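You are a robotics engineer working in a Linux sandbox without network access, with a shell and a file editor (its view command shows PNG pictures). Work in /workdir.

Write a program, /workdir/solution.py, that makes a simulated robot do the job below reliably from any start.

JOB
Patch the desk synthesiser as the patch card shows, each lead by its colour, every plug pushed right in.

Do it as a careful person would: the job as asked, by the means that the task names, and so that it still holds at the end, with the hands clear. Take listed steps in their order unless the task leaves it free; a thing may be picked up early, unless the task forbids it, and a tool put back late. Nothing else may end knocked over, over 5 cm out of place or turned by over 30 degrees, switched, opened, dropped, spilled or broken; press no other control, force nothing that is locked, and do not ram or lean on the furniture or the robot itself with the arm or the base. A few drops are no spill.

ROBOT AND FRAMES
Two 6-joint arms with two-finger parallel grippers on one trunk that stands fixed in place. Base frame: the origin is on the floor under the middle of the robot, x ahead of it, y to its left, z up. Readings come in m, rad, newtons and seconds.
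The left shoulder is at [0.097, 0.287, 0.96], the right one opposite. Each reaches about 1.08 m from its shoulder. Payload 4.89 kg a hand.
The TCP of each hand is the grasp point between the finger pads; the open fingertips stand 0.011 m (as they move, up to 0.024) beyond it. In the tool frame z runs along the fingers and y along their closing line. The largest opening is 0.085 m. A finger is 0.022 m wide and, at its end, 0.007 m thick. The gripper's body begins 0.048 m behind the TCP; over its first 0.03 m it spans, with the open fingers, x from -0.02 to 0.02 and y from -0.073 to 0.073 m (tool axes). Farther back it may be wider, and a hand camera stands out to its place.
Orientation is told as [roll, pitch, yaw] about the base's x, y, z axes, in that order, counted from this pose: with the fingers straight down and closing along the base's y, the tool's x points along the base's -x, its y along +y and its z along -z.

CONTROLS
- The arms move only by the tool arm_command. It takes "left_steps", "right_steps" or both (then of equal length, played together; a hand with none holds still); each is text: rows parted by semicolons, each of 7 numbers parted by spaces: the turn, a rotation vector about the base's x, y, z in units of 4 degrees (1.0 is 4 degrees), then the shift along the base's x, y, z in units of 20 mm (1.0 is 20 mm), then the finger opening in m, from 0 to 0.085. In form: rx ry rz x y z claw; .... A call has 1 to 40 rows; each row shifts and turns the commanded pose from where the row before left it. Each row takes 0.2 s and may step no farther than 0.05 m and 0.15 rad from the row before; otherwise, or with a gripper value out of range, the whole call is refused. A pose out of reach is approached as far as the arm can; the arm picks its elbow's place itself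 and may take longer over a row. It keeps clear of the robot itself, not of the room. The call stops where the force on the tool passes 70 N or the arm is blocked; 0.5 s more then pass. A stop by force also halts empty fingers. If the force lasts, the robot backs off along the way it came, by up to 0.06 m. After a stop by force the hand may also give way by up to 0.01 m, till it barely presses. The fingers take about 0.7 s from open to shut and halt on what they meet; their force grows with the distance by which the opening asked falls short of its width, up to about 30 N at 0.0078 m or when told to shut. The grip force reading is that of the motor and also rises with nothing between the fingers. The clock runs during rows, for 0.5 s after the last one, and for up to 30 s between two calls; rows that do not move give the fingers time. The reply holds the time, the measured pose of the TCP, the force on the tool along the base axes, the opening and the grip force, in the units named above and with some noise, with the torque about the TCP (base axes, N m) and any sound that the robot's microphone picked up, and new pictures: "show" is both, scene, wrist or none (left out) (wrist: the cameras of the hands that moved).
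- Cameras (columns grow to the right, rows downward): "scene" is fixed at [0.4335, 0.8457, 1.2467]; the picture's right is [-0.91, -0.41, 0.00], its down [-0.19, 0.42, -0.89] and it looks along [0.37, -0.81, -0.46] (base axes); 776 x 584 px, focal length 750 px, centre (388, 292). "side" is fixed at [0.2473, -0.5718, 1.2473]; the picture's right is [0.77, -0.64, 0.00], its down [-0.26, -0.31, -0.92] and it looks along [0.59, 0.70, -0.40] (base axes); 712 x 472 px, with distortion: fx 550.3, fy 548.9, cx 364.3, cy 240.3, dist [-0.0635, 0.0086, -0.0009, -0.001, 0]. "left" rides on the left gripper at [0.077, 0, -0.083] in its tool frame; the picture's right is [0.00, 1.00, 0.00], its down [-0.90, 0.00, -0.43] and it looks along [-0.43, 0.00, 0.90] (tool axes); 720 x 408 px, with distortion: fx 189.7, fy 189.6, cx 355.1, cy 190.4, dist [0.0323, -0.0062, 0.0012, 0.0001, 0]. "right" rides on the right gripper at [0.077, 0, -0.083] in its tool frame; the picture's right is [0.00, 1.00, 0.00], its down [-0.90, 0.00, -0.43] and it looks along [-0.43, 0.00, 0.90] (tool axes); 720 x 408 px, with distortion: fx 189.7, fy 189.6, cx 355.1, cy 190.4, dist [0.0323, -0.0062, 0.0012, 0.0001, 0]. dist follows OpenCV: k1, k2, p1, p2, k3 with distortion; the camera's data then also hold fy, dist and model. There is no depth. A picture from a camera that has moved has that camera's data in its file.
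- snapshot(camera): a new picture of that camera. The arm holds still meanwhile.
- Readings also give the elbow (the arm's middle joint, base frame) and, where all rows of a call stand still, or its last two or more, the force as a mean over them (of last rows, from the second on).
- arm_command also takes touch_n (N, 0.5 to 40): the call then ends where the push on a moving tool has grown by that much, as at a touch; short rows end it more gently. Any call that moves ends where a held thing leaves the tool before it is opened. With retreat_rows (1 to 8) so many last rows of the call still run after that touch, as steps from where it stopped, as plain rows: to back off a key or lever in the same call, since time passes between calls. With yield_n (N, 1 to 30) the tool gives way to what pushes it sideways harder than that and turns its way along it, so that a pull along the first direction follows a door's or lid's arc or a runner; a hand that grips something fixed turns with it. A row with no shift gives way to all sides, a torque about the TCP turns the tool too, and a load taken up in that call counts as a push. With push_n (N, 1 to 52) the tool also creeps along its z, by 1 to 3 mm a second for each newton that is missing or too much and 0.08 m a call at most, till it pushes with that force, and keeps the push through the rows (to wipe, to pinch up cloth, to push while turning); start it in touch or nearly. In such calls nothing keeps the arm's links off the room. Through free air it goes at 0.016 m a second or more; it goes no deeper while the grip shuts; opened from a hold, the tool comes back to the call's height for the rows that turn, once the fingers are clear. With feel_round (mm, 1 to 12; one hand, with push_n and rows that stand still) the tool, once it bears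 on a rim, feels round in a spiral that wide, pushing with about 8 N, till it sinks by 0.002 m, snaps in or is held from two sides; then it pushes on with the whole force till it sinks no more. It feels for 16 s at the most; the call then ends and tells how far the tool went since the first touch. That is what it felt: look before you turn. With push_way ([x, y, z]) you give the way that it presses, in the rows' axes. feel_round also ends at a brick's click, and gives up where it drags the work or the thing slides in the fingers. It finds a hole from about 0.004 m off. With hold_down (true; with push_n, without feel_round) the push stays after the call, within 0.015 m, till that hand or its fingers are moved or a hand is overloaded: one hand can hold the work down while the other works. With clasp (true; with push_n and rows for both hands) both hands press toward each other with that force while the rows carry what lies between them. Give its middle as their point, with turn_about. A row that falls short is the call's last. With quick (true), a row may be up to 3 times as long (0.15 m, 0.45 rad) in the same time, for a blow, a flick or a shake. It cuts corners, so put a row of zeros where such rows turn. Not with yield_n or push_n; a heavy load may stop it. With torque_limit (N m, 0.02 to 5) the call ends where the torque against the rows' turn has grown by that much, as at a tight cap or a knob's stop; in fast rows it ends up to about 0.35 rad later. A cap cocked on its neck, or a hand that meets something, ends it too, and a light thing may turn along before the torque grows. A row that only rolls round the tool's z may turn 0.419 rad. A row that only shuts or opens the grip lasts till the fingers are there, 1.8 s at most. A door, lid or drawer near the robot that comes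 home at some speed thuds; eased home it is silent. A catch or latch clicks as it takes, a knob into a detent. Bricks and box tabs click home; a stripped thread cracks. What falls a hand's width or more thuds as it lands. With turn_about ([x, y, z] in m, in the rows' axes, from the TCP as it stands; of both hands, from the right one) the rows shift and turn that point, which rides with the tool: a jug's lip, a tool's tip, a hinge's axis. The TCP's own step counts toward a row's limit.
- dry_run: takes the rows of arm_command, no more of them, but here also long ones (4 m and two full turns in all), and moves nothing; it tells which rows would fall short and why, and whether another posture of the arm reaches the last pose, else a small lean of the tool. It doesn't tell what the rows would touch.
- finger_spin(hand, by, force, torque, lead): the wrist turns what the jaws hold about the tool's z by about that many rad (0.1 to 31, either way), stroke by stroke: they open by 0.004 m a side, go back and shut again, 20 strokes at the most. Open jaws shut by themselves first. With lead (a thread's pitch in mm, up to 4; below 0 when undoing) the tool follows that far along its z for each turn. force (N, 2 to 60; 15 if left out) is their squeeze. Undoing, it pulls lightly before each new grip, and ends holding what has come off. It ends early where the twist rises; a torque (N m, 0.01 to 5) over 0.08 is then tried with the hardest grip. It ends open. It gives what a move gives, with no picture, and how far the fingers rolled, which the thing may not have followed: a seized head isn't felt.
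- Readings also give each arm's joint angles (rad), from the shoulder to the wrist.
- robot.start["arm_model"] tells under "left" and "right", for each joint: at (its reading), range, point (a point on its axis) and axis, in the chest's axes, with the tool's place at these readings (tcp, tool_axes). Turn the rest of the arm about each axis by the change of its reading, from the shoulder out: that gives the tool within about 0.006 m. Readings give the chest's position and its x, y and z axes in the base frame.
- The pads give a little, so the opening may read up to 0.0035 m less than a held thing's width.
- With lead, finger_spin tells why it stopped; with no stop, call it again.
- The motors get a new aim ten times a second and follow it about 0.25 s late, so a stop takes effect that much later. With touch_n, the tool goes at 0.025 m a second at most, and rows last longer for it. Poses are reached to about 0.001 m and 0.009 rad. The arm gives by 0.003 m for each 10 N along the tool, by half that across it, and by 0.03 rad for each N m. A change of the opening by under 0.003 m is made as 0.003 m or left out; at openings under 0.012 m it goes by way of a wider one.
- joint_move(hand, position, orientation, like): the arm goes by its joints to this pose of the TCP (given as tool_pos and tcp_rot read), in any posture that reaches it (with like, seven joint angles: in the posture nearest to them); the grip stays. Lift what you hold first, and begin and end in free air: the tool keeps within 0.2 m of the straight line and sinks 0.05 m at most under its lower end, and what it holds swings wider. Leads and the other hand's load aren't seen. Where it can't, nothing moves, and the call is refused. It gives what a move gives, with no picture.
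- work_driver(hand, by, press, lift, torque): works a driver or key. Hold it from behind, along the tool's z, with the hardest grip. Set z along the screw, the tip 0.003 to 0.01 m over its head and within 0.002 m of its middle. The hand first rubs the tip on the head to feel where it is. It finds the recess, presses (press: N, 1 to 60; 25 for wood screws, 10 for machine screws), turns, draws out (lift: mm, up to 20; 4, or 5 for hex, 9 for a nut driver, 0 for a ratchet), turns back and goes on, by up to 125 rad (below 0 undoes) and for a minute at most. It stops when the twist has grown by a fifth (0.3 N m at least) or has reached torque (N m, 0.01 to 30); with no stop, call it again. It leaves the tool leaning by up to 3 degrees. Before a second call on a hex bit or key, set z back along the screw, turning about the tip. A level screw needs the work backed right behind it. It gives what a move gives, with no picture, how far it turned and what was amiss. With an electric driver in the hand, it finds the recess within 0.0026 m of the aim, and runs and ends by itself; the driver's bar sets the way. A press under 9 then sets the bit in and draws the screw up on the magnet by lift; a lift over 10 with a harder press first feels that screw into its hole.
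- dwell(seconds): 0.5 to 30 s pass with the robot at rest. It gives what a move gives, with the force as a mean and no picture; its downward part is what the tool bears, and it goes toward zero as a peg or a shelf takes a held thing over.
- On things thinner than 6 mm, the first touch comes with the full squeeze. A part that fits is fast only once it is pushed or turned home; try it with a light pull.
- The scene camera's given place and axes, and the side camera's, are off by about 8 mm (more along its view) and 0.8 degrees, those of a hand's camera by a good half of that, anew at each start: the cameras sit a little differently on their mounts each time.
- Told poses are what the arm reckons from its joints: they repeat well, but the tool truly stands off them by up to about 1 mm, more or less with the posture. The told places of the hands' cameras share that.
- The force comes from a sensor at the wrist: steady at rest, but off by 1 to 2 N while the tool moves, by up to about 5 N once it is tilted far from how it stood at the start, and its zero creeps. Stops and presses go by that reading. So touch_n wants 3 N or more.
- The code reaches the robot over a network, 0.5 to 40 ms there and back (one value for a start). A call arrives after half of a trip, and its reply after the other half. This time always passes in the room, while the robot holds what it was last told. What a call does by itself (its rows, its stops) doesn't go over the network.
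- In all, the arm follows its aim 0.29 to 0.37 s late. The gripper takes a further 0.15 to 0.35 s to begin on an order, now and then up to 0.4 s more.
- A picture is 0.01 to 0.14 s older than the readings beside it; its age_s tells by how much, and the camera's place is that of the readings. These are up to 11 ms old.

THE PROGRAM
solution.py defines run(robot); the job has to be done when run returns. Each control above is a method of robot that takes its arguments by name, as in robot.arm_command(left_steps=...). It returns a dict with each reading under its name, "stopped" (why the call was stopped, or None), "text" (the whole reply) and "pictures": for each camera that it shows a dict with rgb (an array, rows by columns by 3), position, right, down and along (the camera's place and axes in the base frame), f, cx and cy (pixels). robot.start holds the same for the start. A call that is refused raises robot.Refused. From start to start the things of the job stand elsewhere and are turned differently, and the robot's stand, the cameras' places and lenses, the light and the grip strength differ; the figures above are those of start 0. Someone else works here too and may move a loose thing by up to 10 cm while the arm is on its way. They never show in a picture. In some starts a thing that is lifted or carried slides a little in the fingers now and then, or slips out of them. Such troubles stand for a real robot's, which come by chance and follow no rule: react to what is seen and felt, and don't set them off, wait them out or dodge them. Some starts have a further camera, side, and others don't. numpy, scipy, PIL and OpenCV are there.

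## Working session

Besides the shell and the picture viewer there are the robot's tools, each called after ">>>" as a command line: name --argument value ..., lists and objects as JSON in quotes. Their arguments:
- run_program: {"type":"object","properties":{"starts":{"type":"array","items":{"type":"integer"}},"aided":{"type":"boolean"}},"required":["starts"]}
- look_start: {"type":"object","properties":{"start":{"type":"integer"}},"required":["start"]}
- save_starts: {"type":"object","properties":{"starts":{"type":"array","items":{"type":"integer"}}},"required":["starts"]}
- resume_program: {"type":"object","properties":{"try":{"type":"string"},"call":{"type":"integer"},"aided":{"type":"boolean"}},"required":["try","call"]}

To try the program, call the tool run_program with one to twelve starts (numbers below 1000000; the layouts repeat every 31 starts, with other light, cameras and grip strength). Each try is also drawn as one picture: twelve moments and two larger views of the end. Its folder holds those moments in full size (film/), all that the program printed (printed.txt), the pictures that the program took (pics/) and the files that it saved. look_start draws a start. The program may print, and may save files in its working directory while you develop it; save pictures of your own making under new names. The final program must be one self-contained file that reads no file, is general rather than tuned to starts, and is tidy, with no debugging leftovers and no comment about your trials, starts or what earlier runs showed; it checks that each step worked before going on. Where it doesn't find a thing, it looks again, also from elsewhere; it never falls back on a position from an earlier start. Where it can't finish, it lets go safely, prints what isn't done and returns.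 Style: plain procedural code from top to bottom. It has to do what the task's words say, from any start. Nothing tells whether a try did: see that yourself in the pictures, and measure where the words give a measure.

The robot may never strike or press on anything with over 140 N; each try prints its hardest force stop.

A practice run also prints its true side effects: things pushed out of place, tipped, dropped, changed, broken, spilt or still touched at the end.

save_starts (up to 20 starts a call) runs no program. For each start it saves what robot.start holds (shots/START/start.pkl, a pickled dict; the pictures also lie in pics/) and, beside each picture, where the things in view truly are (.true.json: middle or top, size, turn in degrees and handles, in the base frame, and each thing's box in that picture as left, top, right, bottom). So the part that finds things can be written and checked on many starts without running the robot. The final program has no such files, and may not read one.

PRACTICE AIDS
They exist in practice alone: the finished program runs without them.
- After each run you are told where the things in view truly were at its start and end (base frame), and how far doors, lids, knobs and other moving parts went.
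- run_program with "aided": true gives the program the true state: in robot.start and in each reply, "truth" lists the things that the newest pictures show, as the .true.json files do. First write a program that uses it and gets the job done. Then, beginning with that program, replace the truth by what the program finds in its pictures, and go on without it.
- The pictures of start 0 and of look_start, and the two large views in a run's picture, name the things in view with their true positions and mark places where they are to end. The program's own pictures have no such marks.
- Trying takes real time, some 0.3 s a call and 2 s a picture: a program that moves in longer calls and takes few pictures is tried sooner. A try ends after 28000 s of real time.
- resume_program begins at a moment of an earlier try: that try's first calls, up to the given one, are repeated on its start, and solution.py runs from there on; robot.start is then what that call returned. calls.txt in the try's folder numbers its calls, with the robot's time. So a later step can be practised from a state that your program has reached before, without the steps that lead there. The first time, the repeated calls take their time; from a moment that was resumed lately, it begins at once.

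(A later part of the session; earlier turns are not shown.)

```bash
cd /workdir/dev; ls -la; wc -l p*.py; cat build.sh
```

```text
total 20996
drwxr-xr-x  2 agent agent     4096 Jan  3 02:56 .
drwxr-xr-x 11 agent agent     4096 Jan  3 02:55 ..
-rw-r--r--  1 agent agent     1899 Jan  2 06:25 ba.py
-rwxr-xr-x  1 agent agent      183 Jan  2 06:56 build.sh
-rw-r--r--  1 agent agent     1564 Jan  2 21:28 c1.py
-rw-r--r--  1 agent agent     1195 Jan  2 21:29 c2.py
-rw-r--r--  1 agent agent     1083 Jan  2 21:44 c3.py
-rw-r--r--  1 agent agent      834 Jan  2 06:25 cam.py
-rw-r--r--  1 agent agent      674 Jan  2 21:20 card_probe.py
-rw-r--r--  1 agent agent 21169501 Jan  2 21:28 cardviews.pkl
-rw-r--r--  1 agent agent      319 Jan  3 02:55 ed.py
-rw-r--r--  1 agent agent     1601 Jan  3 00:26 faults.py
-rw-r--r--  1 agent agent      695 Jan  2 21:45 force_behind.py
-rw-r--r--  1 agent agent      500 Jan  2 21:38 h1.py
-rw-r--r--  1 agent agent     1482 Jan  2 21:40 h2.py
-rw-r--r--  1 agent agent     1454 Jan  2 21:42 h3.py
-rw-r--r--  1 agent agent      532 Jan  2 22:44 h4.py
-rw-r--r--  1 agent agent     1020 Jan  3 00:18 k1.py
-rw-r--r--  1 agent agent      760 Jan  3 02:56 k10.py
-rw-r--r--  1 agent agent     2172 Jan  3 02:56 k11.py
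-rw-r--r--  1 agent agent      821 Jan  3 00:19 k2.py
-rw-r--r--  1 agent agent      601 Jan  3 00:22 k3.py
-rw-r--r--  1 agent agent      863 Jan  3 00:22 k4.py
-rw-r--r--  1 agent agent      747 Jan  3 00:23 k5.py
-rw-r--r--  1 agent agent     1265 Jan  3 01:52 k6.py
-rw-r--r--  1 agent agent     1256 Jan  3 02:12 k7.py
-rw-r--r--  1 agent agent     1184 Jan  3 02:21 k8.py
-rw-r--r--  1 agent agent     1272 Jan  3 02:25 k9.py
-rw-r--r--  1 agent agent    65524 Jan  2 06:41 layouts.pkl
-rw-r--r--  1 agent agent     3107 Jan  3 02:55 log_tail.py
-rw-r--r--  1 agent agent     1197 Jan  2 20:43 lv.py
-rw-r--r--  1 agent agent    12494 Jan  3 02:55 p1_base.py
-rw-r--r--  1 agent agent     8504 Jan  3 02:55 p2_plugs.py
-rw-r--r--  1 agent agent     4237 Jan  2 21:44 p2b_card.py
-rw-r--r--  1 agent agent     7677 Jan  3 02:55 p3_arms.py
-rw-r--r--  1 agent agent    29800 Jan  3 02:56 p4_job.py
-rw-r--r--  1 agent agent     1398 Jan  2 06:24 probe_lib.py
-rw-r--r--  1 agent agent      700 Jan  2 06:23 sheet.py
-rw-r--r--  1 agent agent     1066 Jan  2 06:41 stats.py
-rw-r--r--  1 agent agent     2483 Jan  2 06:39 survey_run.py
-rw-r--r--  1 agent agent     2394 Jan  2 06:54 t1.py
-rw-r--r--  1 agent agent      880 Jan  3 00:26 t10.py
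-rw-r--r--  1 agent agent     1417 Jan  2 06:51 t2.py
-rw-r--r--  1 agent agent      761 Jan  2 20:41 t3.py
-rw-r--r--  1 agent agent     1288 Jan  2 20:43 t4.py
-rw-r--r--  1 agent agent      645 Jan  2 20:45 t5.py
-rw-r--r--  1 agent agent     1037 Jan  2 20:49 t6.py
-rw-r--r--  1 agent agent      750 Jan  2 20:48 t7.py
-rw-r--r--  1 agent agent      259 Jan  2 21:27 t8.py
-rw-r--r--  1 agent agent     2014 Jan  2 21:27 t9.py
-rw-r--r--  1 agent agent     2496 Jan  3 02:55 tr.py
  278 p1_base.py
  161 p2_plugs.py
   79 p2b_card.py
  181 p3_arms.py
  628 p4_job.py
   28 probe_lib.py
 1355 total
#!/bin/bash
cd /workdir/dev
cat p1_base.py p2_plugs.py p2b_card.py p3_arms.py p4_job.py "$@" > ../solution.py 2>/dev/null
python3 -m py_compile ../solution.py && wc -l ../solution.py
```

```bash
cd /workdir/dev; cat p1_base.py p2_plugs.py
```

```text
"""Patch the desk synthesiser as its patch card shows."""
from itertools import product

import cv2
import numpy as np
from scipy import ndimage
from scipy.optimize import least_squares, linear_sum_assignment
from scipy.spatial.distance import cdist
from scipy.spatial.transform import Rotation

UP = np.array([0.0, 0.0, 1.0])
TOOL_DOWN = np.diag([-1.0, 1.0, -1.0])
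HANDS = ('left', 'right')
OTHER = {'left': 'right', 'right': 'left'}
SIDE = {'left': 1.0, 'right': -1.0}
ARM_ROOT = {hand: np.array([0.06, SIDE[hand] * 0.42, 0.96]) for hand in HANDS}

# The synthesiser, measured from its middle jack: to the right, into the case, upward.
JACKS = ['OSC IN', 'OSC OUT', 'LFO OUT', 'ECHO IN', 'ECHO OUT', 'STEPS IN', 'STEPS OUT',
         'AMP IN', 'AMP OUT', 'FILTER IN', 'FILTER OUT']
JACK_POINTS = np.array([[(i - 5) * 0.027, 0.0, 0.0] for i in range(len(JACKS))])
KNOB_POINTS = np.array([[(i - 5) * 0.027, -0.0005, 0.053] for i in (0.5, 2, 3.5, 5.5, 7.5, 9.5)])
PANEL_DOTS = np.vstack([JACK_POINTS, KNOB_POINTS])
JACK_HEIGHT = 0.040
CASE_LOW = np.array([-0.160, -0.003, -JACK_HEIGHT])
CASE_HIGH = np.array([0.160, 0.131, 0.079])
JACK_GUESS = 0.78

# The patch card, measured along its face from the middle of its lower edge.
CARD_LEAN = 0.53
CARD_PITCH = 0.0494
CARD_ROWS = 0.2315 - CARD_PITCH * np.arange(5)
CARD_FIELDS = {'OUT': (-0.190, -0.0625), 'IN': (0.084, 0.189)}
CARD_PLUGS = (-0.037, 0.057)
LETTER_WIDTHS = {' ': 28, 'I': 28, 'F': 61, 'L': 61, 'T': 61, 'E': 67, 'P': 67, 'S': 67, 'O': 78, 'M': 83}

# A plug is x, y, z of its barrel's middle, its yaw and its pitch. Lengths run from there toward the pin.
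COLOURS = ('red', 'yellow', 'green', 'blue', 'white')
TINTS = np.array([(0.95, 0.32, 0.3), (1.1, 0.9, 0.3), (0.36, 0.7, 0.39), (0.3, 0.46, 0.86), (1.18, 1.15, 1.1)])
RADIUS = 0.0055
SHOULDER = 0.013
PIN = 0.014
TIP = SHOULDER + PIN
BOOT_END = -0.023
PLUG_PARTS = [((SHOULDER, RADIUS), (-SHOULDER, RADIUS)), ((-SHOULDER, 0.004), (BOOT_END, 0.0027))]
TRAY_FLOOR = 0.005

# A hand's pose is x, y, z of its pinch point (near the fingertips), its yaw, lean and roll.
PINCH = 0.021
GRIP_BACK = 0.003
GRIP_LEAN = 0.21
FINGER_WIDTH = 0.022
ARM_RADIUS = 0.06
NARROW = 0.018
OPENING = 0.024
WIDE_OPEN = 0.085
TRAVEL_HEIGHT = 0.17
CARRY_HEIGHT = 0.075
STIFFNESS = 4500.0
HOLD_DOWN = 35
HARDEST_PUSH = 45


# ---------------------------------------------------------------- geometry

def turn(axis, angle):
    return Rotation.from_euler(axis, angle).as_matrix()


def heading(yaw):
    return np.array([np.cos(yaw), np.sin(yaw), 0.0])


def wrap(angle):
    return (angle + np.pi) % (2 * np.pi) - np.pi


def ramp(values, low, high):
    return np.clip((values - low) / (high - low), 0, 1)


def near_any(place, others, reach):
    return any(np.linalg.norm(place[:2] - other[:2]) < reach for other in others)


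def aim(yaw, lean, roll=0.0):
    """Tool axes with the fingers pointing down, leaning ahead along the heading."""
    return turn('z', yaw) @ turn('x', roll) @ turn('y', -lean) @ TOOL_DOWN


def panel_axes(panel):
    """Columns: right, into the case, up. A panel is x, y, z of its middle jack and its yaw."""
    return turn('z', panel[3] - np.pi / 2)


def on_panel(panel, points):
    return panel[:3] + np.asarray(points) @ panel_axes(panel).T


def from_panel(panel, points):
    return (np.asarray(points) - panel[:3]) @ panel_axes(panel)


# ---------------------------------------------------------------- cameras

def mounted(picture, mount):
    """The picture with its told pose corrected by the camera's mounting error."""
    u, _, vt = np.linalg.svd(np.array([picture['right'], picture['down'], picture['along']], float).T)
    axes = u @ vt
    return dict(picture, eye=np.asarray(picture['position']) + axes @ mount[:3],
                axes=axes @ Rotation.from_rotvec(mount[3:]).as_matrix())


def project(view, points):
    """Pixels of base-frame points; what lies outside the lens's field goes far off the picture."""
    local = (np.asarray(points) - view['eye']) @ view['axes']
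    depth = np.maximum(local[..., 2], 1e-6)
    x, y = local[..., 0] / depth, local[..., 1] / depth
    k1, k2, p1, p2, k3 = view.get('dist', np.zeros(5))
    r2 = np.minimum(x * x + y * y, 5.5)
    gain = 1 + r2 * (k1 + r2 * (k2 + r2 * k3))
    xd = x * gain + 2 * p1 * x * y + p2 * (r2 + 2 * x * x)
    yd = y * gain + p1 * (r2 + 2 * y * y) + 2 * p2 * x * y
    pixels = np.stack([view['f'] * xd + view['cx'], view.get('fy', view['f']) * yd + view['cy']], -1)
    return np.where((r2 < 5.5)[..., None], pixels, -1000.0)


def sample(image, pixels, outside=np.nan):
    """Values of a float image at pixels of any shape."""
    flat = np.asarray(pixels, np.float32).reshape(-1, 2)
    count = len(flat)
    flat = np.resize(flat, (-(-count // 1024), 1024, 2))
    values = cv2.remap(image, flat, None, cv2.INTER_LINEAR, borderMode=cv2.BORDER_CONSTANT,
                       borderValue=(outside,) * 4)
    return values.reshape((-1,) + image.shape[2:])[:count].reshape(pixels.shape[:-1] + image.shape[2:])


def free_pixels(view, pinch):
    """1 where the own gripper, nearly shut, is not in the picture."""
    mask = np.ones(view['rgb'].shape[:2], np.uint8)
    half = np.array([[30, -16], [50, -6], [54, 22], [104, 30], [150, 76], [310, 230]])
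    outline = project(view, pinch) + np.vstack([half, half[::-1] * [-1, 1]])
    return cv2.fillPoly(mask, [outline.astype(np.int32)], 0)


def grey(view):
    return view['rgb'].astype(np.float32).mean(axis=2)


# ---------------------------------------------------------------- the panel

def panel_pattern():
    """Spots of the front that are dark (-1) or bright (+1)."""
    across = JACK_POINTS[:, 0]
    dark = [(x, 0.053) for x in KNOB_POINTS[:, 0]] * 3 + [(x, -0.029) for x in across]
    dark += [(x, 0.017) for x, name in zip(across, JACKS) if name.endswith('OUT')]
    dark += [(side * 0.155, z) for side in (-1, 1) for z in (-0.01, 0.02, 0.05)]
    dark += [(x, 0.073) for x in across[::2]]
    bright = [(x, -0.012) for x in across] + [(x, 0.003) for x in across[:-1] + 0.008]
    bright += [(x + side * 0.014, 0.053) for x in np.delete(KNOB_POINTS[:, 0], 1) for side in (-1, 1)] * 2
    points = np.array([(x, 0.0, z) for x, z in dark + bright])
    return points, np.r_[-np.ones(len(dark)), np.ones(len(bright))]


def shades(view):
    """The picture's log brightness, with NaN where the own gripper is in the way."""
    image = 2 * np.log(cv2.GaussianBlur(grey(view), (0, 0), 0.8) + 80)
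    return np.where(view.get('free', 1) > 0, image, np.nan).astype(np.float32)


def learn_front(views, panel):
    """The front as these views show it: spots and their shades."""
    across, up = np.meshgrid(np.arange(-0.1575, 0.16, 0.0025), np.arange(-0.037, 0.076, 0.0025))
    points = np.stack([across, 0 * across, up], -1)
    layers = np.ma.masked_invalid([sample(shades(view), project(view, on_panel(panel, points))) for view in views])
    front = np.ma.median(layers - np.ma.median(layers, axis=(1, 2), keepdims=True), axis=0).filled(0.0)
    return points[1::3, 1::3].reshape(-1, 3), ndimage.gaussian_filter(front, 0.6)[1::3, 1::3].ravel()


def search_panel(views, pattern, centre, spans, steps):
    """The best (panel, likeness) on a grid of x, y and yaw round the centre."""
    points, wanted = pattern
    offsets = [np.arange(-span, span + step / 2, step) for span, step in zip(spans, steps)]
    places = centre[:3] + np.stack(np.meshgrid(offsets[0], offsets[1], [0.0]), -1).reshape(-1, 3)
    images = [shades(view) for view in views]
    best = (centre, -1.0)
    for yaw in centre[3] + offsets[2]:
        spots = places[:, None] + points @ turn('z', yaw - np.pi / 2).T
        likeness = 0.0
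        for view, image in zip(views, images):
            values = sample(image, project(view, spots))
            seen = np.isfinite(values)
            count = seen.sum(axis=1, keepdims=True) + 1e-6
            pair = [(both - both.sum(axis=1, keepdims=True) / count) * seen
                    for both in (np.nan_to_num(values), wanted * seen)]
            match = (pair[0] * pair[1]).sum(axis=1) / np.prod(np.linalg.norm(pair, axis=2) + 0.5, axis=0)
            likeness = likeness + match * ramp(seen.mean(axis=1), 0.0, 0.7) / len(views)
        if likeness.max() > best[1]:
            best = (np.r_[places[likeness.argmax()], yaw], likeness.max())
    return best


def panel_dots(view, panel, reach):
    """(index, pixel) of the jacks and knobs seen as clean dark dots within reach of where they should be."""
    image = grey(view)
    found = []
    for index, dot in enumerate(PANEL_DOTS):
        radius = 0.0055 if index < len(JACKS) else 0.0105
        x, z = np.meshgrid(*[np.linspace(-radius, radius, 31)] * 2)
        patch = np.stack([x, 0 * x, z], -1)
        spread = np.hypot(x, z) / radius
        centre = dot.copy()
        for _ in range(5):
            values = sample(image, project(view, on_panel(panel, centre + patch)), 0.0)
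            ring = values[(spread > 0.85) & (spread <= 1.0)]
            ground = max(np.median(ring), 1.0)
            weight = np.clip(0.85 - values / ground, 0, None) * (spread < 0.9) + 1e-9
            centre += (patch * weight[..., None]).sum(axis=(0, 1)) / weight.sum()
        clean = ring.std() < 0.09 * ground and ground > 40 and weight.max() > 0.1
        if clean and np.linalg.norm(centre - dot) < reach:
            found.append((index, project(view, on_panel(panel, centre))))
    return found


def calibrate(pictures, panel):
    """Fit the panel and both cameras' mounts to pictures, given as (hand, picture), from many sides."""
    def mount(state, hand):
        return state[4:].reshape(2, 6)[HANDS.index(hand)]

    def misfit(state, dots):
        rows = [(project(mounted(picture, mount(state, hand)), on_panel(state[:4], PANEL_DOTS[[i for i, _ in seen]]))
                 - [pixel for _, pixel in seen]).ravel() for (hand, picture), seen in zip(pictures, dots) if seen]
        return np.concatenate(rows + [state[4:] * np.tile([40, 40, 40, 20, 20, 20], 2)])

    views = [mounted(picture, np.zeros(6)) for _, picture in pictures]
    panel, _ = search_panel(views, panel_pattern(), panel, (0.032, 0.032, 0.12), (0.004, 0.004, 0.02))
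    state = np.r_[panel, np.zeros(12)]
    for first in (True, False):
        views = [mounted(picture, mount(state, hand)) for hand, picture in pictures]
        dots = [panel_dots(view, settle_panel(view, panel), 0.009) if first else panel_dots(view, state[:4], 0.004)
                for view in views]
        fit = least_squares(misfit, state, args=(dots,), x_scale=1e-3, loss='soft_l1', f_scale=0.3)
        state = fit.x
    counts = {hand: sum(len(seen) for (h, _), seen in zip(pictures, dots) if h == hand) for hand in HANDS}
    good = min(counts.values()) >= 25 and np.median(np.abs(fit.fun)) < 0.3
    return state[:4], {hand: mount(state, hand) for hand in HANDS}, good


def settle_panel(view, panel):
    """The panel shifted by up to a centimetre to where this one view shows it."""
    tries = [search_panel([view], panel_pattern(), panel + [0, 0, dz, 0], (0.01, 0.01, 0.03), (0.002, 0.002, 0.015))
             for dz in (-0.004, 0.0, 0.004)]
    return max(tries, key=lambda found: found[1])[0]


def refit_panel(view, panel):
    """The panel's pose made exact by the dots in one view, or None where they do not bear it out."""
    def misfit(change):
        points = on_panel(panel + np.insert(change, 2, 0), PANEL_DOTS[[index for index, _ in dots]])
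        return np.r_[(project(view, points) - [pixel for _, pixel in dots]).ravel(), change * [100, 100, 20]]

    dots = panel_dots(view, panel, 0.003)
    if len(dots) < 3:
        return None
    fit = least_squares(misfit, np.zeros(3), x_scale=1e-3, loss='soft_l1', f_scale=0.3)
    return panel + np.insert(fit.x, 2, 0) if np.median(np.abs(fit.fun)) < 0.5 else None


def track_panel(view, front, panel):
    """The panel's pose in a view of its whole front, or None. It may have been moved from the given one."""
    sparse = (front[0][::3], front[1][::3])
    found = []
    for rough in (panel, search_panel([view], sparse, panel, (0.126, 0.126, 0.48), (0.007, 0.007, 0.06))[0]):
        for step in (0.003, 0.001):
            rough, likeness = search_panel([view], front, rough, np.array([3, 3, 24]) * step, np.array([1, 1, 8]) * step)
        found.append((likeness, rough))
    likeness, rough = max(found, key=lambda entry: entry[0])
    return refit_panel(view, rough) if likeness > 0.55 else None


# ---------------------------------------------------------------- plugs and cables

def table_colour(view, panel):
    """The camera's colour cast, taken from the grey table before the panel."""
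    spots = np.stack(np.meshgrid(np.linspace(-0.1, 0.1, 15), np.linspace(-0.17, -0.05, 10), [-JACK_HEIGHT]), -1)
    colour = np.nanmedian(sample(view['rgb'].astype(np.float32), project(view, on_panel(panel, spots[:, :, 0]))),
                          axis=(0, 1))
    return (colour / colour.mean()).astype(np.float32)


def colour_maps(view):
    """How much each pixel looks like each lead, like wood and like the table, from 0 to 1."""
    rgb = cv2.GaussianBlur(view['rgb'].astype(np.float32), (0, 0), 0.6) / view['cast'] + 3
    nearest_open = ndimage.distance_transform_edt(view['open'] == 0, return_distances=False, return_indices=True)
    around = cv2.medianBlur(np.clip(rgb[tuple(nearest_open)], 1, 255).astype(np.uint8), 51).astype(np.float32)
    r, g, b = np.moveaxis(rgb / rgb.sum(axis=2, keepdims=True), 2, 0)
    r0, _, b0 = np.moveaxis(around / around.sum(axis=2, keepdims=True), 2, 0)
    light = rgb[..., 1] / around[..., 1]
    greener = (r0 - r) / np.maximum(g - 0.333, 0.005)
    whiter = (rgb[..., 2] - around[..., 2]) / np.maximum(1.55 * around[..., 1] - around[..., 2], 1)
    maps = {'red': ramp(g, 0.32, 0.225) * ramp(r - b, 0.03, 0.10),
            'yellow': ramp(g, 0.342, 0.388) * ramp(greener, 0.45, 0.2),
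            'green': ramp(g, 0.345, 0.445) * ramp(greener, 0.1, 0.35),
            'blue': (ramp((b - r + r0 - b0) / np.maximum(0.25 + r0 - b0, 0.2), 0.12, 0.9)
                     * ramp(g, 0.355, 0.34) * np.maximum(ramp(light, 1.15, 1.0), ramp(b - r, 0.06, 0.12))),
            'white': ramp(whiter, 0.12, 0.9) * ramp(light, 1.03, 1.2) * ramp(b - r, 0.12, 0.06)}
    maps['lead'] = np.max([maps[colour] for colour in COLOURS], axis=0)
    maps['wood'] = ramp(r - b, 0.07, 0.13) * (1 - maps['lead'])
    maps['table'] = ramp(r - b, 0.13, 0.07) * (1 - maps['lead'])
    return maps


def box_points(low, high, spacing):
    """Points spread over the faces of a box."""
    grid = np.stack(np.meshgrid(*[np.linspace(a, b, int(np.ceil((b - a) / spacing)) + 1)
                                  for a, b in zip(low, high)]), -1).reshape(-1, 3)
    return grid[(np.isclose(grid, low) | np.isclose(grid, high)).any(axis=1)]


def open_pixels(view, panel, taken):
    """1 where the picture shows neither the own gripper, nor the case, nor the plugs in the taken jacks."""
    mask = view['free'].copy()
    boxes = [(CASE_LOW - 0.003, CASE_HIGH + 0.003)]
    boxes += [(JACK_POINTS[jack] - [0.009, 0.040, 0.009], JACK_POINTS[jack] + [0.009, 0, 0.009]) for jack in taken]
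    for low, high in boxes:
        pixels = project(view, on_panel(panel, box_points(low, high, 0.008)))
        pixels = pixels[pixels[:, 0] > -999]
        if len(pixels) > 2:
            cv2.fillConvexPoly(mask, cv2.convexHull(pixels.astype(np.int32)), 0)
    return mask.astype(np.float32)


def seen_at(view, name, points):
    """One of the view's maps at base-frame points; 0 where they are hidden."""
    pixels = project(view, points)
    return sample(view['maps'][name], pixels, 0.0) * sample(view['open'], pixels, 0.0)


def colour_of(view, points):
    """The lead colour nearest to that at these points, judged where it is least pale. Greys count as white."""
    tints = sample(view['rgb'].astype(np.float32) / view['cast'], project(view, points), 0.0) + 1
    tints /= tints.sum(axis=1, keepdims=True)
    tint = np.median(tints[np.argsort(tints.std(axis=1))[len(tints) // 2:]], axis=0)
    return COLOURS[np.argmin(np.linalg.norm(TINTS / TINTS.sum(axis=1, keepdims=True) - tint, axis=1))]


def plug_axes(plug):
    """Columns: toward the pin, to its left, up."""
    return turn('z', plug[3]) @ turn('y', -plug[4])


def level_grid(centre, yaw, ahead, across):
    """Points of a level plane, by rows along the heading and columns to its left."""
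    return centre + ahead[:, None, None] * heading(yaw) + across[None, :, None] * heading(yaw + np.pi / 2)


def plug_zones(ahead, aside):
    """A barrel with a boot behind it and nothing before or beside it."""
    return [(0.71, (np.abs(ahead) < 0.012) & (aside < 0.0042)),
            (0.29, (ahead < -0.014) & (ahead > -0.023) & (aside < 0.0022)),
            (-0.57, (ahead > 0.017) & (ahead < 0.023) & (aside < 0.0045)),
            (-0.43, (np.abs(ahead) < 0.012) & (aside > 0.0085) & (aside < 0.0115))]


def cable_zones(ahead, aside):
    """A straight piece of cable with nothing beside it."""
    return [(1.0, (np.abs(ahead) < 0.013) & (aside < 0.0013)),
            (-3.0, (np.abs(ahead) < 0.013) & (aside > 0.0045) & (aside < 0.015))]


def spot_shapes(views, colour, zones, centre, span):
    """Rough poses of a shape that all the views show at the centre's height and within span, the likeliest first."""
    cell = 0.0015
    steps = np.arange(-span, span, cell)
    grid = level_grid(centre, 0.0, steps, steps)
    plan = np.min([seen_at(view, colour, grid)
                   * (view['eye'][2] - centre[2] > 0.45 * np.linalg.norm(grid - view['eye'], axis=-1))
                   for view in views], axis=0).astype(np.float32)
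    yaws = np.arange(-np.pi, np.pi, np.pi / 18)
    x, y = np.mgrid[-16:17, -16:17] * cell
    stencils = [sum(weight * zone / zone.sum() for weight, zone in
                    zones(x * np.cos(yaw) + y * np.sin(yaw), np.abs(y * np.cos(yaw) - x * np.sin(yaw)))) for yaw in yaws]
    answers = np.array([cv2.filter2D(plan, -1, stencil) for stencil in stencils])
    best = answers.max(axis=0)
    peaks = np.argwhere((best == ndimage.maximum_filter(best, 7)) & (best > 0.35))
    poses = []
    for row, column in sorted(peaks, key=lambda peak: -best[tuple(peak)]):
        if not near_any(grid[row, column], poses, 0.010):
            poses.append(np.r_[grid[row, column], yaws[answers[:, row, column].argmax()], 0.0])
    return poses


def outline_distance(view, plug, pixels):
    """Distance in pixels from the outline that the plug would have, below zero inside it."""
    angles = np.linspace(0, 2 * np.pi, 16, endpoint=False)
    distances = []
    for part in PLUG_PARTS:
        rings = np.vstack([np.stack([0 * angles + along, radius * np.cos(angles), radius * np.sin(angles)], -1)
                           for along, radius in part])
        points = project(view, plug[:3] + rings @ plug_axes(plug).T)
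        hull = points[cv2.convexHull(points.astype(np.float32), returnPoints=False)[:, 0]]
        edges = np.roll(hull, -1, axis=0) - hull
        normals = edges[:, ::-1] * [1, -1] / (np.linalg.norm(edges, axis=1, keepdims=True) + 1e-9)
        distances.append((pixels @ normals.T - (hull * normals).sum(axis=1)).max(axis=1))
    return np.min(distances, axis=0)


def plug_pixels(view, colour, plug):
    """The pixels on and round a plug that tell where it is, and their colour values."""
    middle = project(view, plug[:3])
    scale = view['f'] / np.linalg.norm(plug[:3] - view['eye'])
    steps = np.arange(-int(0.045 * scale), int(0.045 * scale) + 1)
    pixels = np.round(middle) + np.stack(np.meshgrid(steps, steps), -1).reshape(-1, 2)
    tail = project(view, plug[:3] + (BOOT_END + 0.002) * plug_axes(plug)[:, 0])
    values = sample(view['maps'][colour], pixels, 0.0)
    keep = (outline_distance(view, plug, pixels) < 2.5 + 0.002 * scale) & ((pixels - tail) @ (middle - tail) > 0)
    keep &= (sample(view['open'], pixels, 0.0) > 0.99) & (sample(view['maps']['lead'], pixels, 0.0) < values + 0.3)
    return pixels[keep], values[keep]


def fit_plug(view, colour, plug):
    """The plug, shifted and turned on its floor to where it best explains the view, and how well, from 0 to 1."""
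    def moved(change):
        return plug + np.r_[0.001 * (change[:2] - 1), 0.0, 0.05 * (change[2] - 1), 0.0]

    def covers(pose):
        return 1 / (1 + np.exp(np.clip(outline_distance(view, pose, pixels) / 0.55, -30, 30)))

    def misfit(change):
        cover = covers(moved(change))
        return values - cover * np.clip(values @ cover / (cover @ cover + 1e-9), 0.6, 1.1)

    for _ in range(2):
        pixels, values = plug_pixels(view, colour, plug)
        if len(pixels) <= 60:
            return plug, 0.0
        plug = moved(least_squares(misfit, np.ones(3), diff_step=0.02, loss='soft_l1', f_scale=0.3, max_nfev=15).x)
    plug[3] = wrap(plug[3])
    return plug, float(np.nan_to_num(np.corrcoef(covers(plug), values + 1e-6 * pixels[:, 0])[0, 1]))
```

```bash
cd /workdir/dev; cat p2b_card.py p3_arms.py
```

```text
# ---------------------------------------------------------------- the patch card

def card_points(across, up):
    """Points on the card, which leans back, from the middle of its lower edge."""
    across, up = np.meshgrid(across, up)
    return np.stack([across, up * np.sin(CARD_LEAN), up * np.cos(CARD_LEAN)], -1)


def card_pattern():
    """Spots of the card and of the table before it, with the shades that any text would leave there."""
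    across, up = np.arange(-0.2035, 0.21, 0.011), CARD_ROWS[-1] + np.arange(-4, 19) * CARD_PITCH / 4
    in_field = np.any([(across > left) & (across < right) for left, right in CARD_FIELDS.values()], axis=0)
    in_row = np.abs(up[:, None] - CARD_ROWS).min(axis=1) < 0.005
    shade = 1.0 - 2.0 * (in_row[:, None] & in_field) - 1.5 * (up[:, None] < 0)
    return card_points(across, up).reshape(-1, 3), shade.ravel()


def lettering(name, width):
    """The name in bold capitals on a strip of this many millimetres' width, at a pixel to the millimetre."""
    cells = []
    for letter in name:
        cell = np.zeros((70, LETTER_WIDTHS.get(letter, 72)), np.float32)
        if letter != ' ':
            ink = cv2.putText(np.zeros((100, 100), np.uint8), letter, (20, 70), cv2.FONT_HERSHEY_SIMPLEX, 2, 255, 8)
            left, top, wide, high = cv2.boundingRect(ink)
            edge = 2 if letter == 'T' else 6
            cell[:, edge:-edge] = cv2.resize(ink[top:top + high, left:left + wide], (cell.shape[1] - 2 * edge, 70))
        cells.append(cell)
    ink = np.hstack(cells)[:, 5:-3]
    ink = cv2.resize(ink, (width, round(width * 70 / ink.shape[1])), interpolation=cv2.INTER_AREA)
    return cv2.GaussianBlur(np.pad(ink, 2), (0, 0), 1.5)


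def match_up(likeness, margin):
    """The column that goes with each row, each used once; None unless it is that row's clear best."""
    rows, columns = linear_sum_assignment(-likeness)
    runner_up = np.sort(likeness, axis=1)[:, -2]
    return list(columns) if np.all(likeness[rows, columns] > runner_up + margin) else None


def read_names(view, card, kind):
    """The jacks that the card names in its column of OUTs or of INs, from the top down, or None."""
    left, right = CARD_FIELDS[kind]
    jacks = [jack for jack, name in enumerate(JACKS) if name.endswith(kind)]
    likeness = np.zeros((len(CARD_ROWS), len(jacks)))
    for row, height in enumerate(CARD_ROWS):
        strip = card_points(np.arange(left - 0.008, right + 0.008, 0.001), height - np.arange(-0.02, 0.02, 0.001))
        ink = -sample(grey(view), project(view, on_panel(card, strip)), 0.0)
        for column, jack in enumerate(jacks):
            likeness[row, column] = max(
                cv2.matchTemplate(ink, lettering(JACKS[jack], round(1000 * (right - left)) + more),
                                  cv2.TM_CCOEFF_NORMED).max() for more in (-2, 0, 2))
    columns = match_up(likeness, 0.08)
    return [jacks[column] for column in columns] if columns and likeness.max(axis=1).min() > 0.5 else None


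def read_colours(view, card):
    """The colours of the leads drawn on the card, from the top down, or None."""
    def colour_at(across, up):
        spots = project(view, on_panel(card, card_points(across, up)))
        return np.median(sample(view['rgb'].astype(np.float32), spots, 1.0), axis=(0, 1))

    blocks = np.add.outer(CARD_PLUGS, [-0.005, 0.0, 0.005]).ravel()
    tints = np.array([colour_at(blocks, height - [0.006, 0.009]) / colour_at(blocks, height + [0.013, 0.016])
                      for height in CARD_ROWS])
    columns = match_up(-cdist(tints, TINTS), 0.1)
    return [COLOURS[column] for column in columns] if columns else None


def card_in_view(view, guess):
    """The patch as a list of (colour, jack, jack), or None where this view does not show it clearly."""
    points, wanted = card_pattern()
    card, _ = search_panel([view], (points[::3], wanted[::3]), guess, (0.2, 0.27, 0.6), (0.008, 0.015, 0.1))
    for step in (0.004, 0.001):
        card, _ = search_panel([view], (points, wanted), card, np.array([4, 5, 36]) * step, np.array([1, 1, 6]) * step)
    columns = [read_colours(view, card), read_names(view, card, 'OUT'), read_names(view, card, 'IN')]
    return list(zip(*columns)) if all(columns) else None


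# ---------------------------------------------------------------- the arms

def pose_of(job, hand):
    axes = Rotation.from_euler('xyz', job['now'][hand + '_tcp_rot']).as_matrix() @ TOOL_DOWN
    yaw, roll, pitch = Rotation.from_matrix(axes @ TOOL_DOWN).as_euler('ZXY')
    return np.r_[job['now'][hand + '_tool_pos'] + PINCH * axes[:, 2], yaw, -pitch, roll]


def shifted(pose, shift):
    return np.r_[pose[:3] + shift, pose[3:]]


def table_height(job):
    return job['panel'][2] - JACK_HEIGHT


def at_height(job, pose, height):
    return np.r_[pose[:2], table_height(job) + height, pose[3:]]


def wrist_of(hand, pose):
    """The wrist's outer and inner joint, and the heading of the plane that the arm bends in."""
    fingers = aim(*pose[3:])[:, 2]
    outer = pose[:3] - (0.242 + PINCH) * fingers
    x, y, _ = outer - ARM_ROOT[hand]
    out = heading(np.arctan2(y, x) + SIDE[hand] * np.arcsin(0.127 / max(np.hypot(x, y), 0.2)))
    link = np.cross(fingers, np.cross(UP, out))
    return outer, outer - 0.1 * link * np.sign(link @ out) / np.linalg.norm(link), out


def in_reach(hand, pose):
    """Whether the arm gets there without stretching straight or winding up its wrist."""
    _, inner, out = wrist_of(hand, pose)
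    stretch = inner - ARM_ROOT[hand]
    return np.hypot(stretch @ out, stretch[2]) < 0.80 and abs(pose[3]) < 2.4


def first_in_reach(hand, poses):
    return next((pose for pose in poses if in_reach(hand, pose)), poses[-1])


def hand_points(pose, opening):
    """Points round the fingers, the knuckles and the camera."""
    heights = np.arange(0.0, 0.17, 0.008)
    half = opening / 2
    across = np.interp(heights, [0.0, 0.012, 0.037, 0.05, 0.088, 0.10, 0.125],
                       [half + 0.007, half + 0.012, half + 0.014, half + 0.030, 0.066, 0.066, 0.045])
    deep = np.interp(heights, [0.037, 0.045, 0.10, 0.12], [0.011, 0.02, 0.02, 0.04])
    points = [np.stack([x * deep, y * across, 0.003 - heights], -1) for x in (-1, 1) for y in np.linspace(-1, 1, 5)]
    camera = box_points(np.array([0.04, -0.045, -0.15]), np.array([0.105, 0.045, -0.085]), 0.025)
    return pose[:3] + np.vstack(points + [camera]) @ aim(*pose[3:]).T


def case_gap(job, points):
    """The least distance of the points from the synthesiser; below zero inside it."""
    local = from_panel(job['panel'], points)
    beyond = np.maximum(CASE_LOW - local, local - CASE_HIGH)
    return float(np.min(np.linalg.norm(np.maximum(beyond, 0), axis=-1) + np.minimum(beyond.max(axis=-1), 0)))


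def plugs_gap(job, place):
    """How far the place is, seen from above, from the nearest plug in its jack."""
    plugs = JACK_POINTS[list(job['taken'])] - [0, 0.02, 0]
    return np.linalg.norm((plugs - from_panel(job['panel'], place))[:, :2], axis=1).min(initial=np.inf)


def arm_links(hand, pose):
    """Rows of points along the gripper's body, the links of the wrist and the forearm."""
    outer, inner, out = wrist_of(hand, pose)
    forearm = inner + SIDE[hand] * 0.127 * np.cross(UP, out)
    joints = [0.4 * pose[:3] + 0.6 * outer, outer, inner, forearm, forearm - 0.2 * out]
    return np.linspace(joints[:-1], joints[1:], 5, axis=1)


def hands_gap(poses):
    """The least distance between the two hands, wrists and forearms at these poses."""
    balls = []
    for hand, pose in poses.items():
        arm, fingers = np.vstack(arm_links(hand, pose)), hand_points(pose, OPENING)
        balls.append((np.vstack([arm, fingers]), np.r_[np.full(len(arm), ARM_RADIUS), np.zeros(len(fingers))]))
    (first, first_radii), (second, second_radii) = balls
    return (cdist(first, second) - first_radii[:, None] - second_radii).min()


def steps_along(stops, stride):
    """Poses from the first stop through the others, one for each row. They sink slowly, so that a touch is soft."""
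    poses = [stops[0]]
    for start, end in zip(stops, stops[1:]):
        step = end - start
        count = max(np.linalg.norm(step[:3]) / stride, np.linalg.norm(step[3:]) / 0.11, -step[2] / 0.008, 1)
        poses += list(np.linspace(start, end, int(np.ceil(count)) + 1)[1:])
    return poses


def move(job, hand, stops, stride=0.04, rest=2, **options):
    """Take the hand through the stops. Returns why it was stopped on the way, or None."""
    poses = steps_along([pose_of(job, hand)] + list(stops), stride)
    axes = [aim(*pose[3:]) for pose in poses]
    tcps = [pose[:3] - PINCH * tool[:, 2] for pose, tool in zip(poses, axes)]
    rows = [np.r_[Rotation.from_matrix(axes[i + 1] @ axes[i].T).as_rotvec(degrees=True) / 4,
                  (tcps[i + 1] - tcps[i]) / 0.02] for i in range(len(poses) - 1)]
    return play(job, hand, rows + [np.zeros(6)] * rest, **options)


def nudge(job, hand, shift, stride=0.001, rest=2, **options):
    """Shift the commanded pose, which lies ahead of the measured one while the hand presses."""
    count = max(int(np.ceil(np.linalg.norm(shift) / stride)), 1)
    return play(job, hand, [np.r_[0, 0, 0, shift / 0.02 / count]] * count + [np.zeros(6)] * rest, **options)


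def listen(job, reply):
    """Note a plug snapping home or popping out."""
    sounds = ' '.join(line for line in reply['text'].splitlines() if 'heard' in line)
    job['heard'] |= {sound for sound in ('snap', 'pop') if sound in sounds}


def play(job, hand, rows, **options):
    for first in range(0, len(rows), 40):
        text = ';'.join(' '.join('%.5f' % value for value in np.r_[row, job['claw'][hand]])
                        for row in rows[first:first + 40])
        job['now'] = job['robot'].arm_command(**{hand + '_steps': text}, **options)
        listen(job, job['now'])
        if job['now']['stopped']:
            return job['now']['stopped']
    return None


def set_fingers(job, hand, opening):
    job['claw'][hand] = opening
    play(job, hand, [np.zeros(6)] * 3)


def holds_plug(job, hand):
    return 0.007 < job['now'][hand + '_grip_width'] < 0.0135


def route_gap(job, stops, opening):
    return min(case_gap(job, hand_points(pose, opening)) for pose in steps_along(stops, 0.015))


def travel(job, hand, goal):
    """Take the empty hand to the goal: straight where that is well clear of everything, else over the top."""
    start = pose_of(job, hand)
    stops = [start, goal]
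    ends = min(route_gap(job, [pose], job['claw'][hand]) for pose in stops)
    low = min(start[2], goal[2]) < table_height(job) + 0.065 and np.linalg.norm(goal[:2] - start[:2]) > 0.04
    if low or route_gap(job, stops, job['claw'][hand]) < min(0.02, ends - 0.001):
        for height in (0.075, 0.11, TRAVEL_HEIGHT):
            tops = [at_height(job, pose, max(height, pose[2] - table_height(job))) for pose in (start, goal)]
            stops = [start] + tops + [goal]
            if route_gap(job, tops, job['claw'][hand]) > 0.02:
                break
    return move(job, hand, stops[1:])


def park_pose(hand):
    return np.array([0.60, SIDE[hand] * 0.30, 1.02, -SIDE[hand] * 0.3, 0.45, 0.0])


def take_turn(job, hand):
    """Get the other hand out of the way before this one works."""
    other = OTHER[hand]
    if np.linalg.norm(pose_of(job, other)[:3] - park_pose(other)[:3]) > 0.02:
        travel(job, other, park_pose(other))


def snapshot(job, hand):
    reply = job['robot'].snapshot(camera=hand)
    listen(job, reply)
    return reply['pictures'][hand]


def look(job, hand):
    """A new view from the hand, with all that is needed to read it."""
    view = mounted(snapshot(job, hand), job['mounts'][hand])
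    view.update(free=free_pixels(view, pose_of(job, hand)[:3]), cast=job['casts'][hand])
    view['open'] = open_pixels(view, job['panel'], job['taken'])
    view['maps'] = colour_maps(view)
    return view
```

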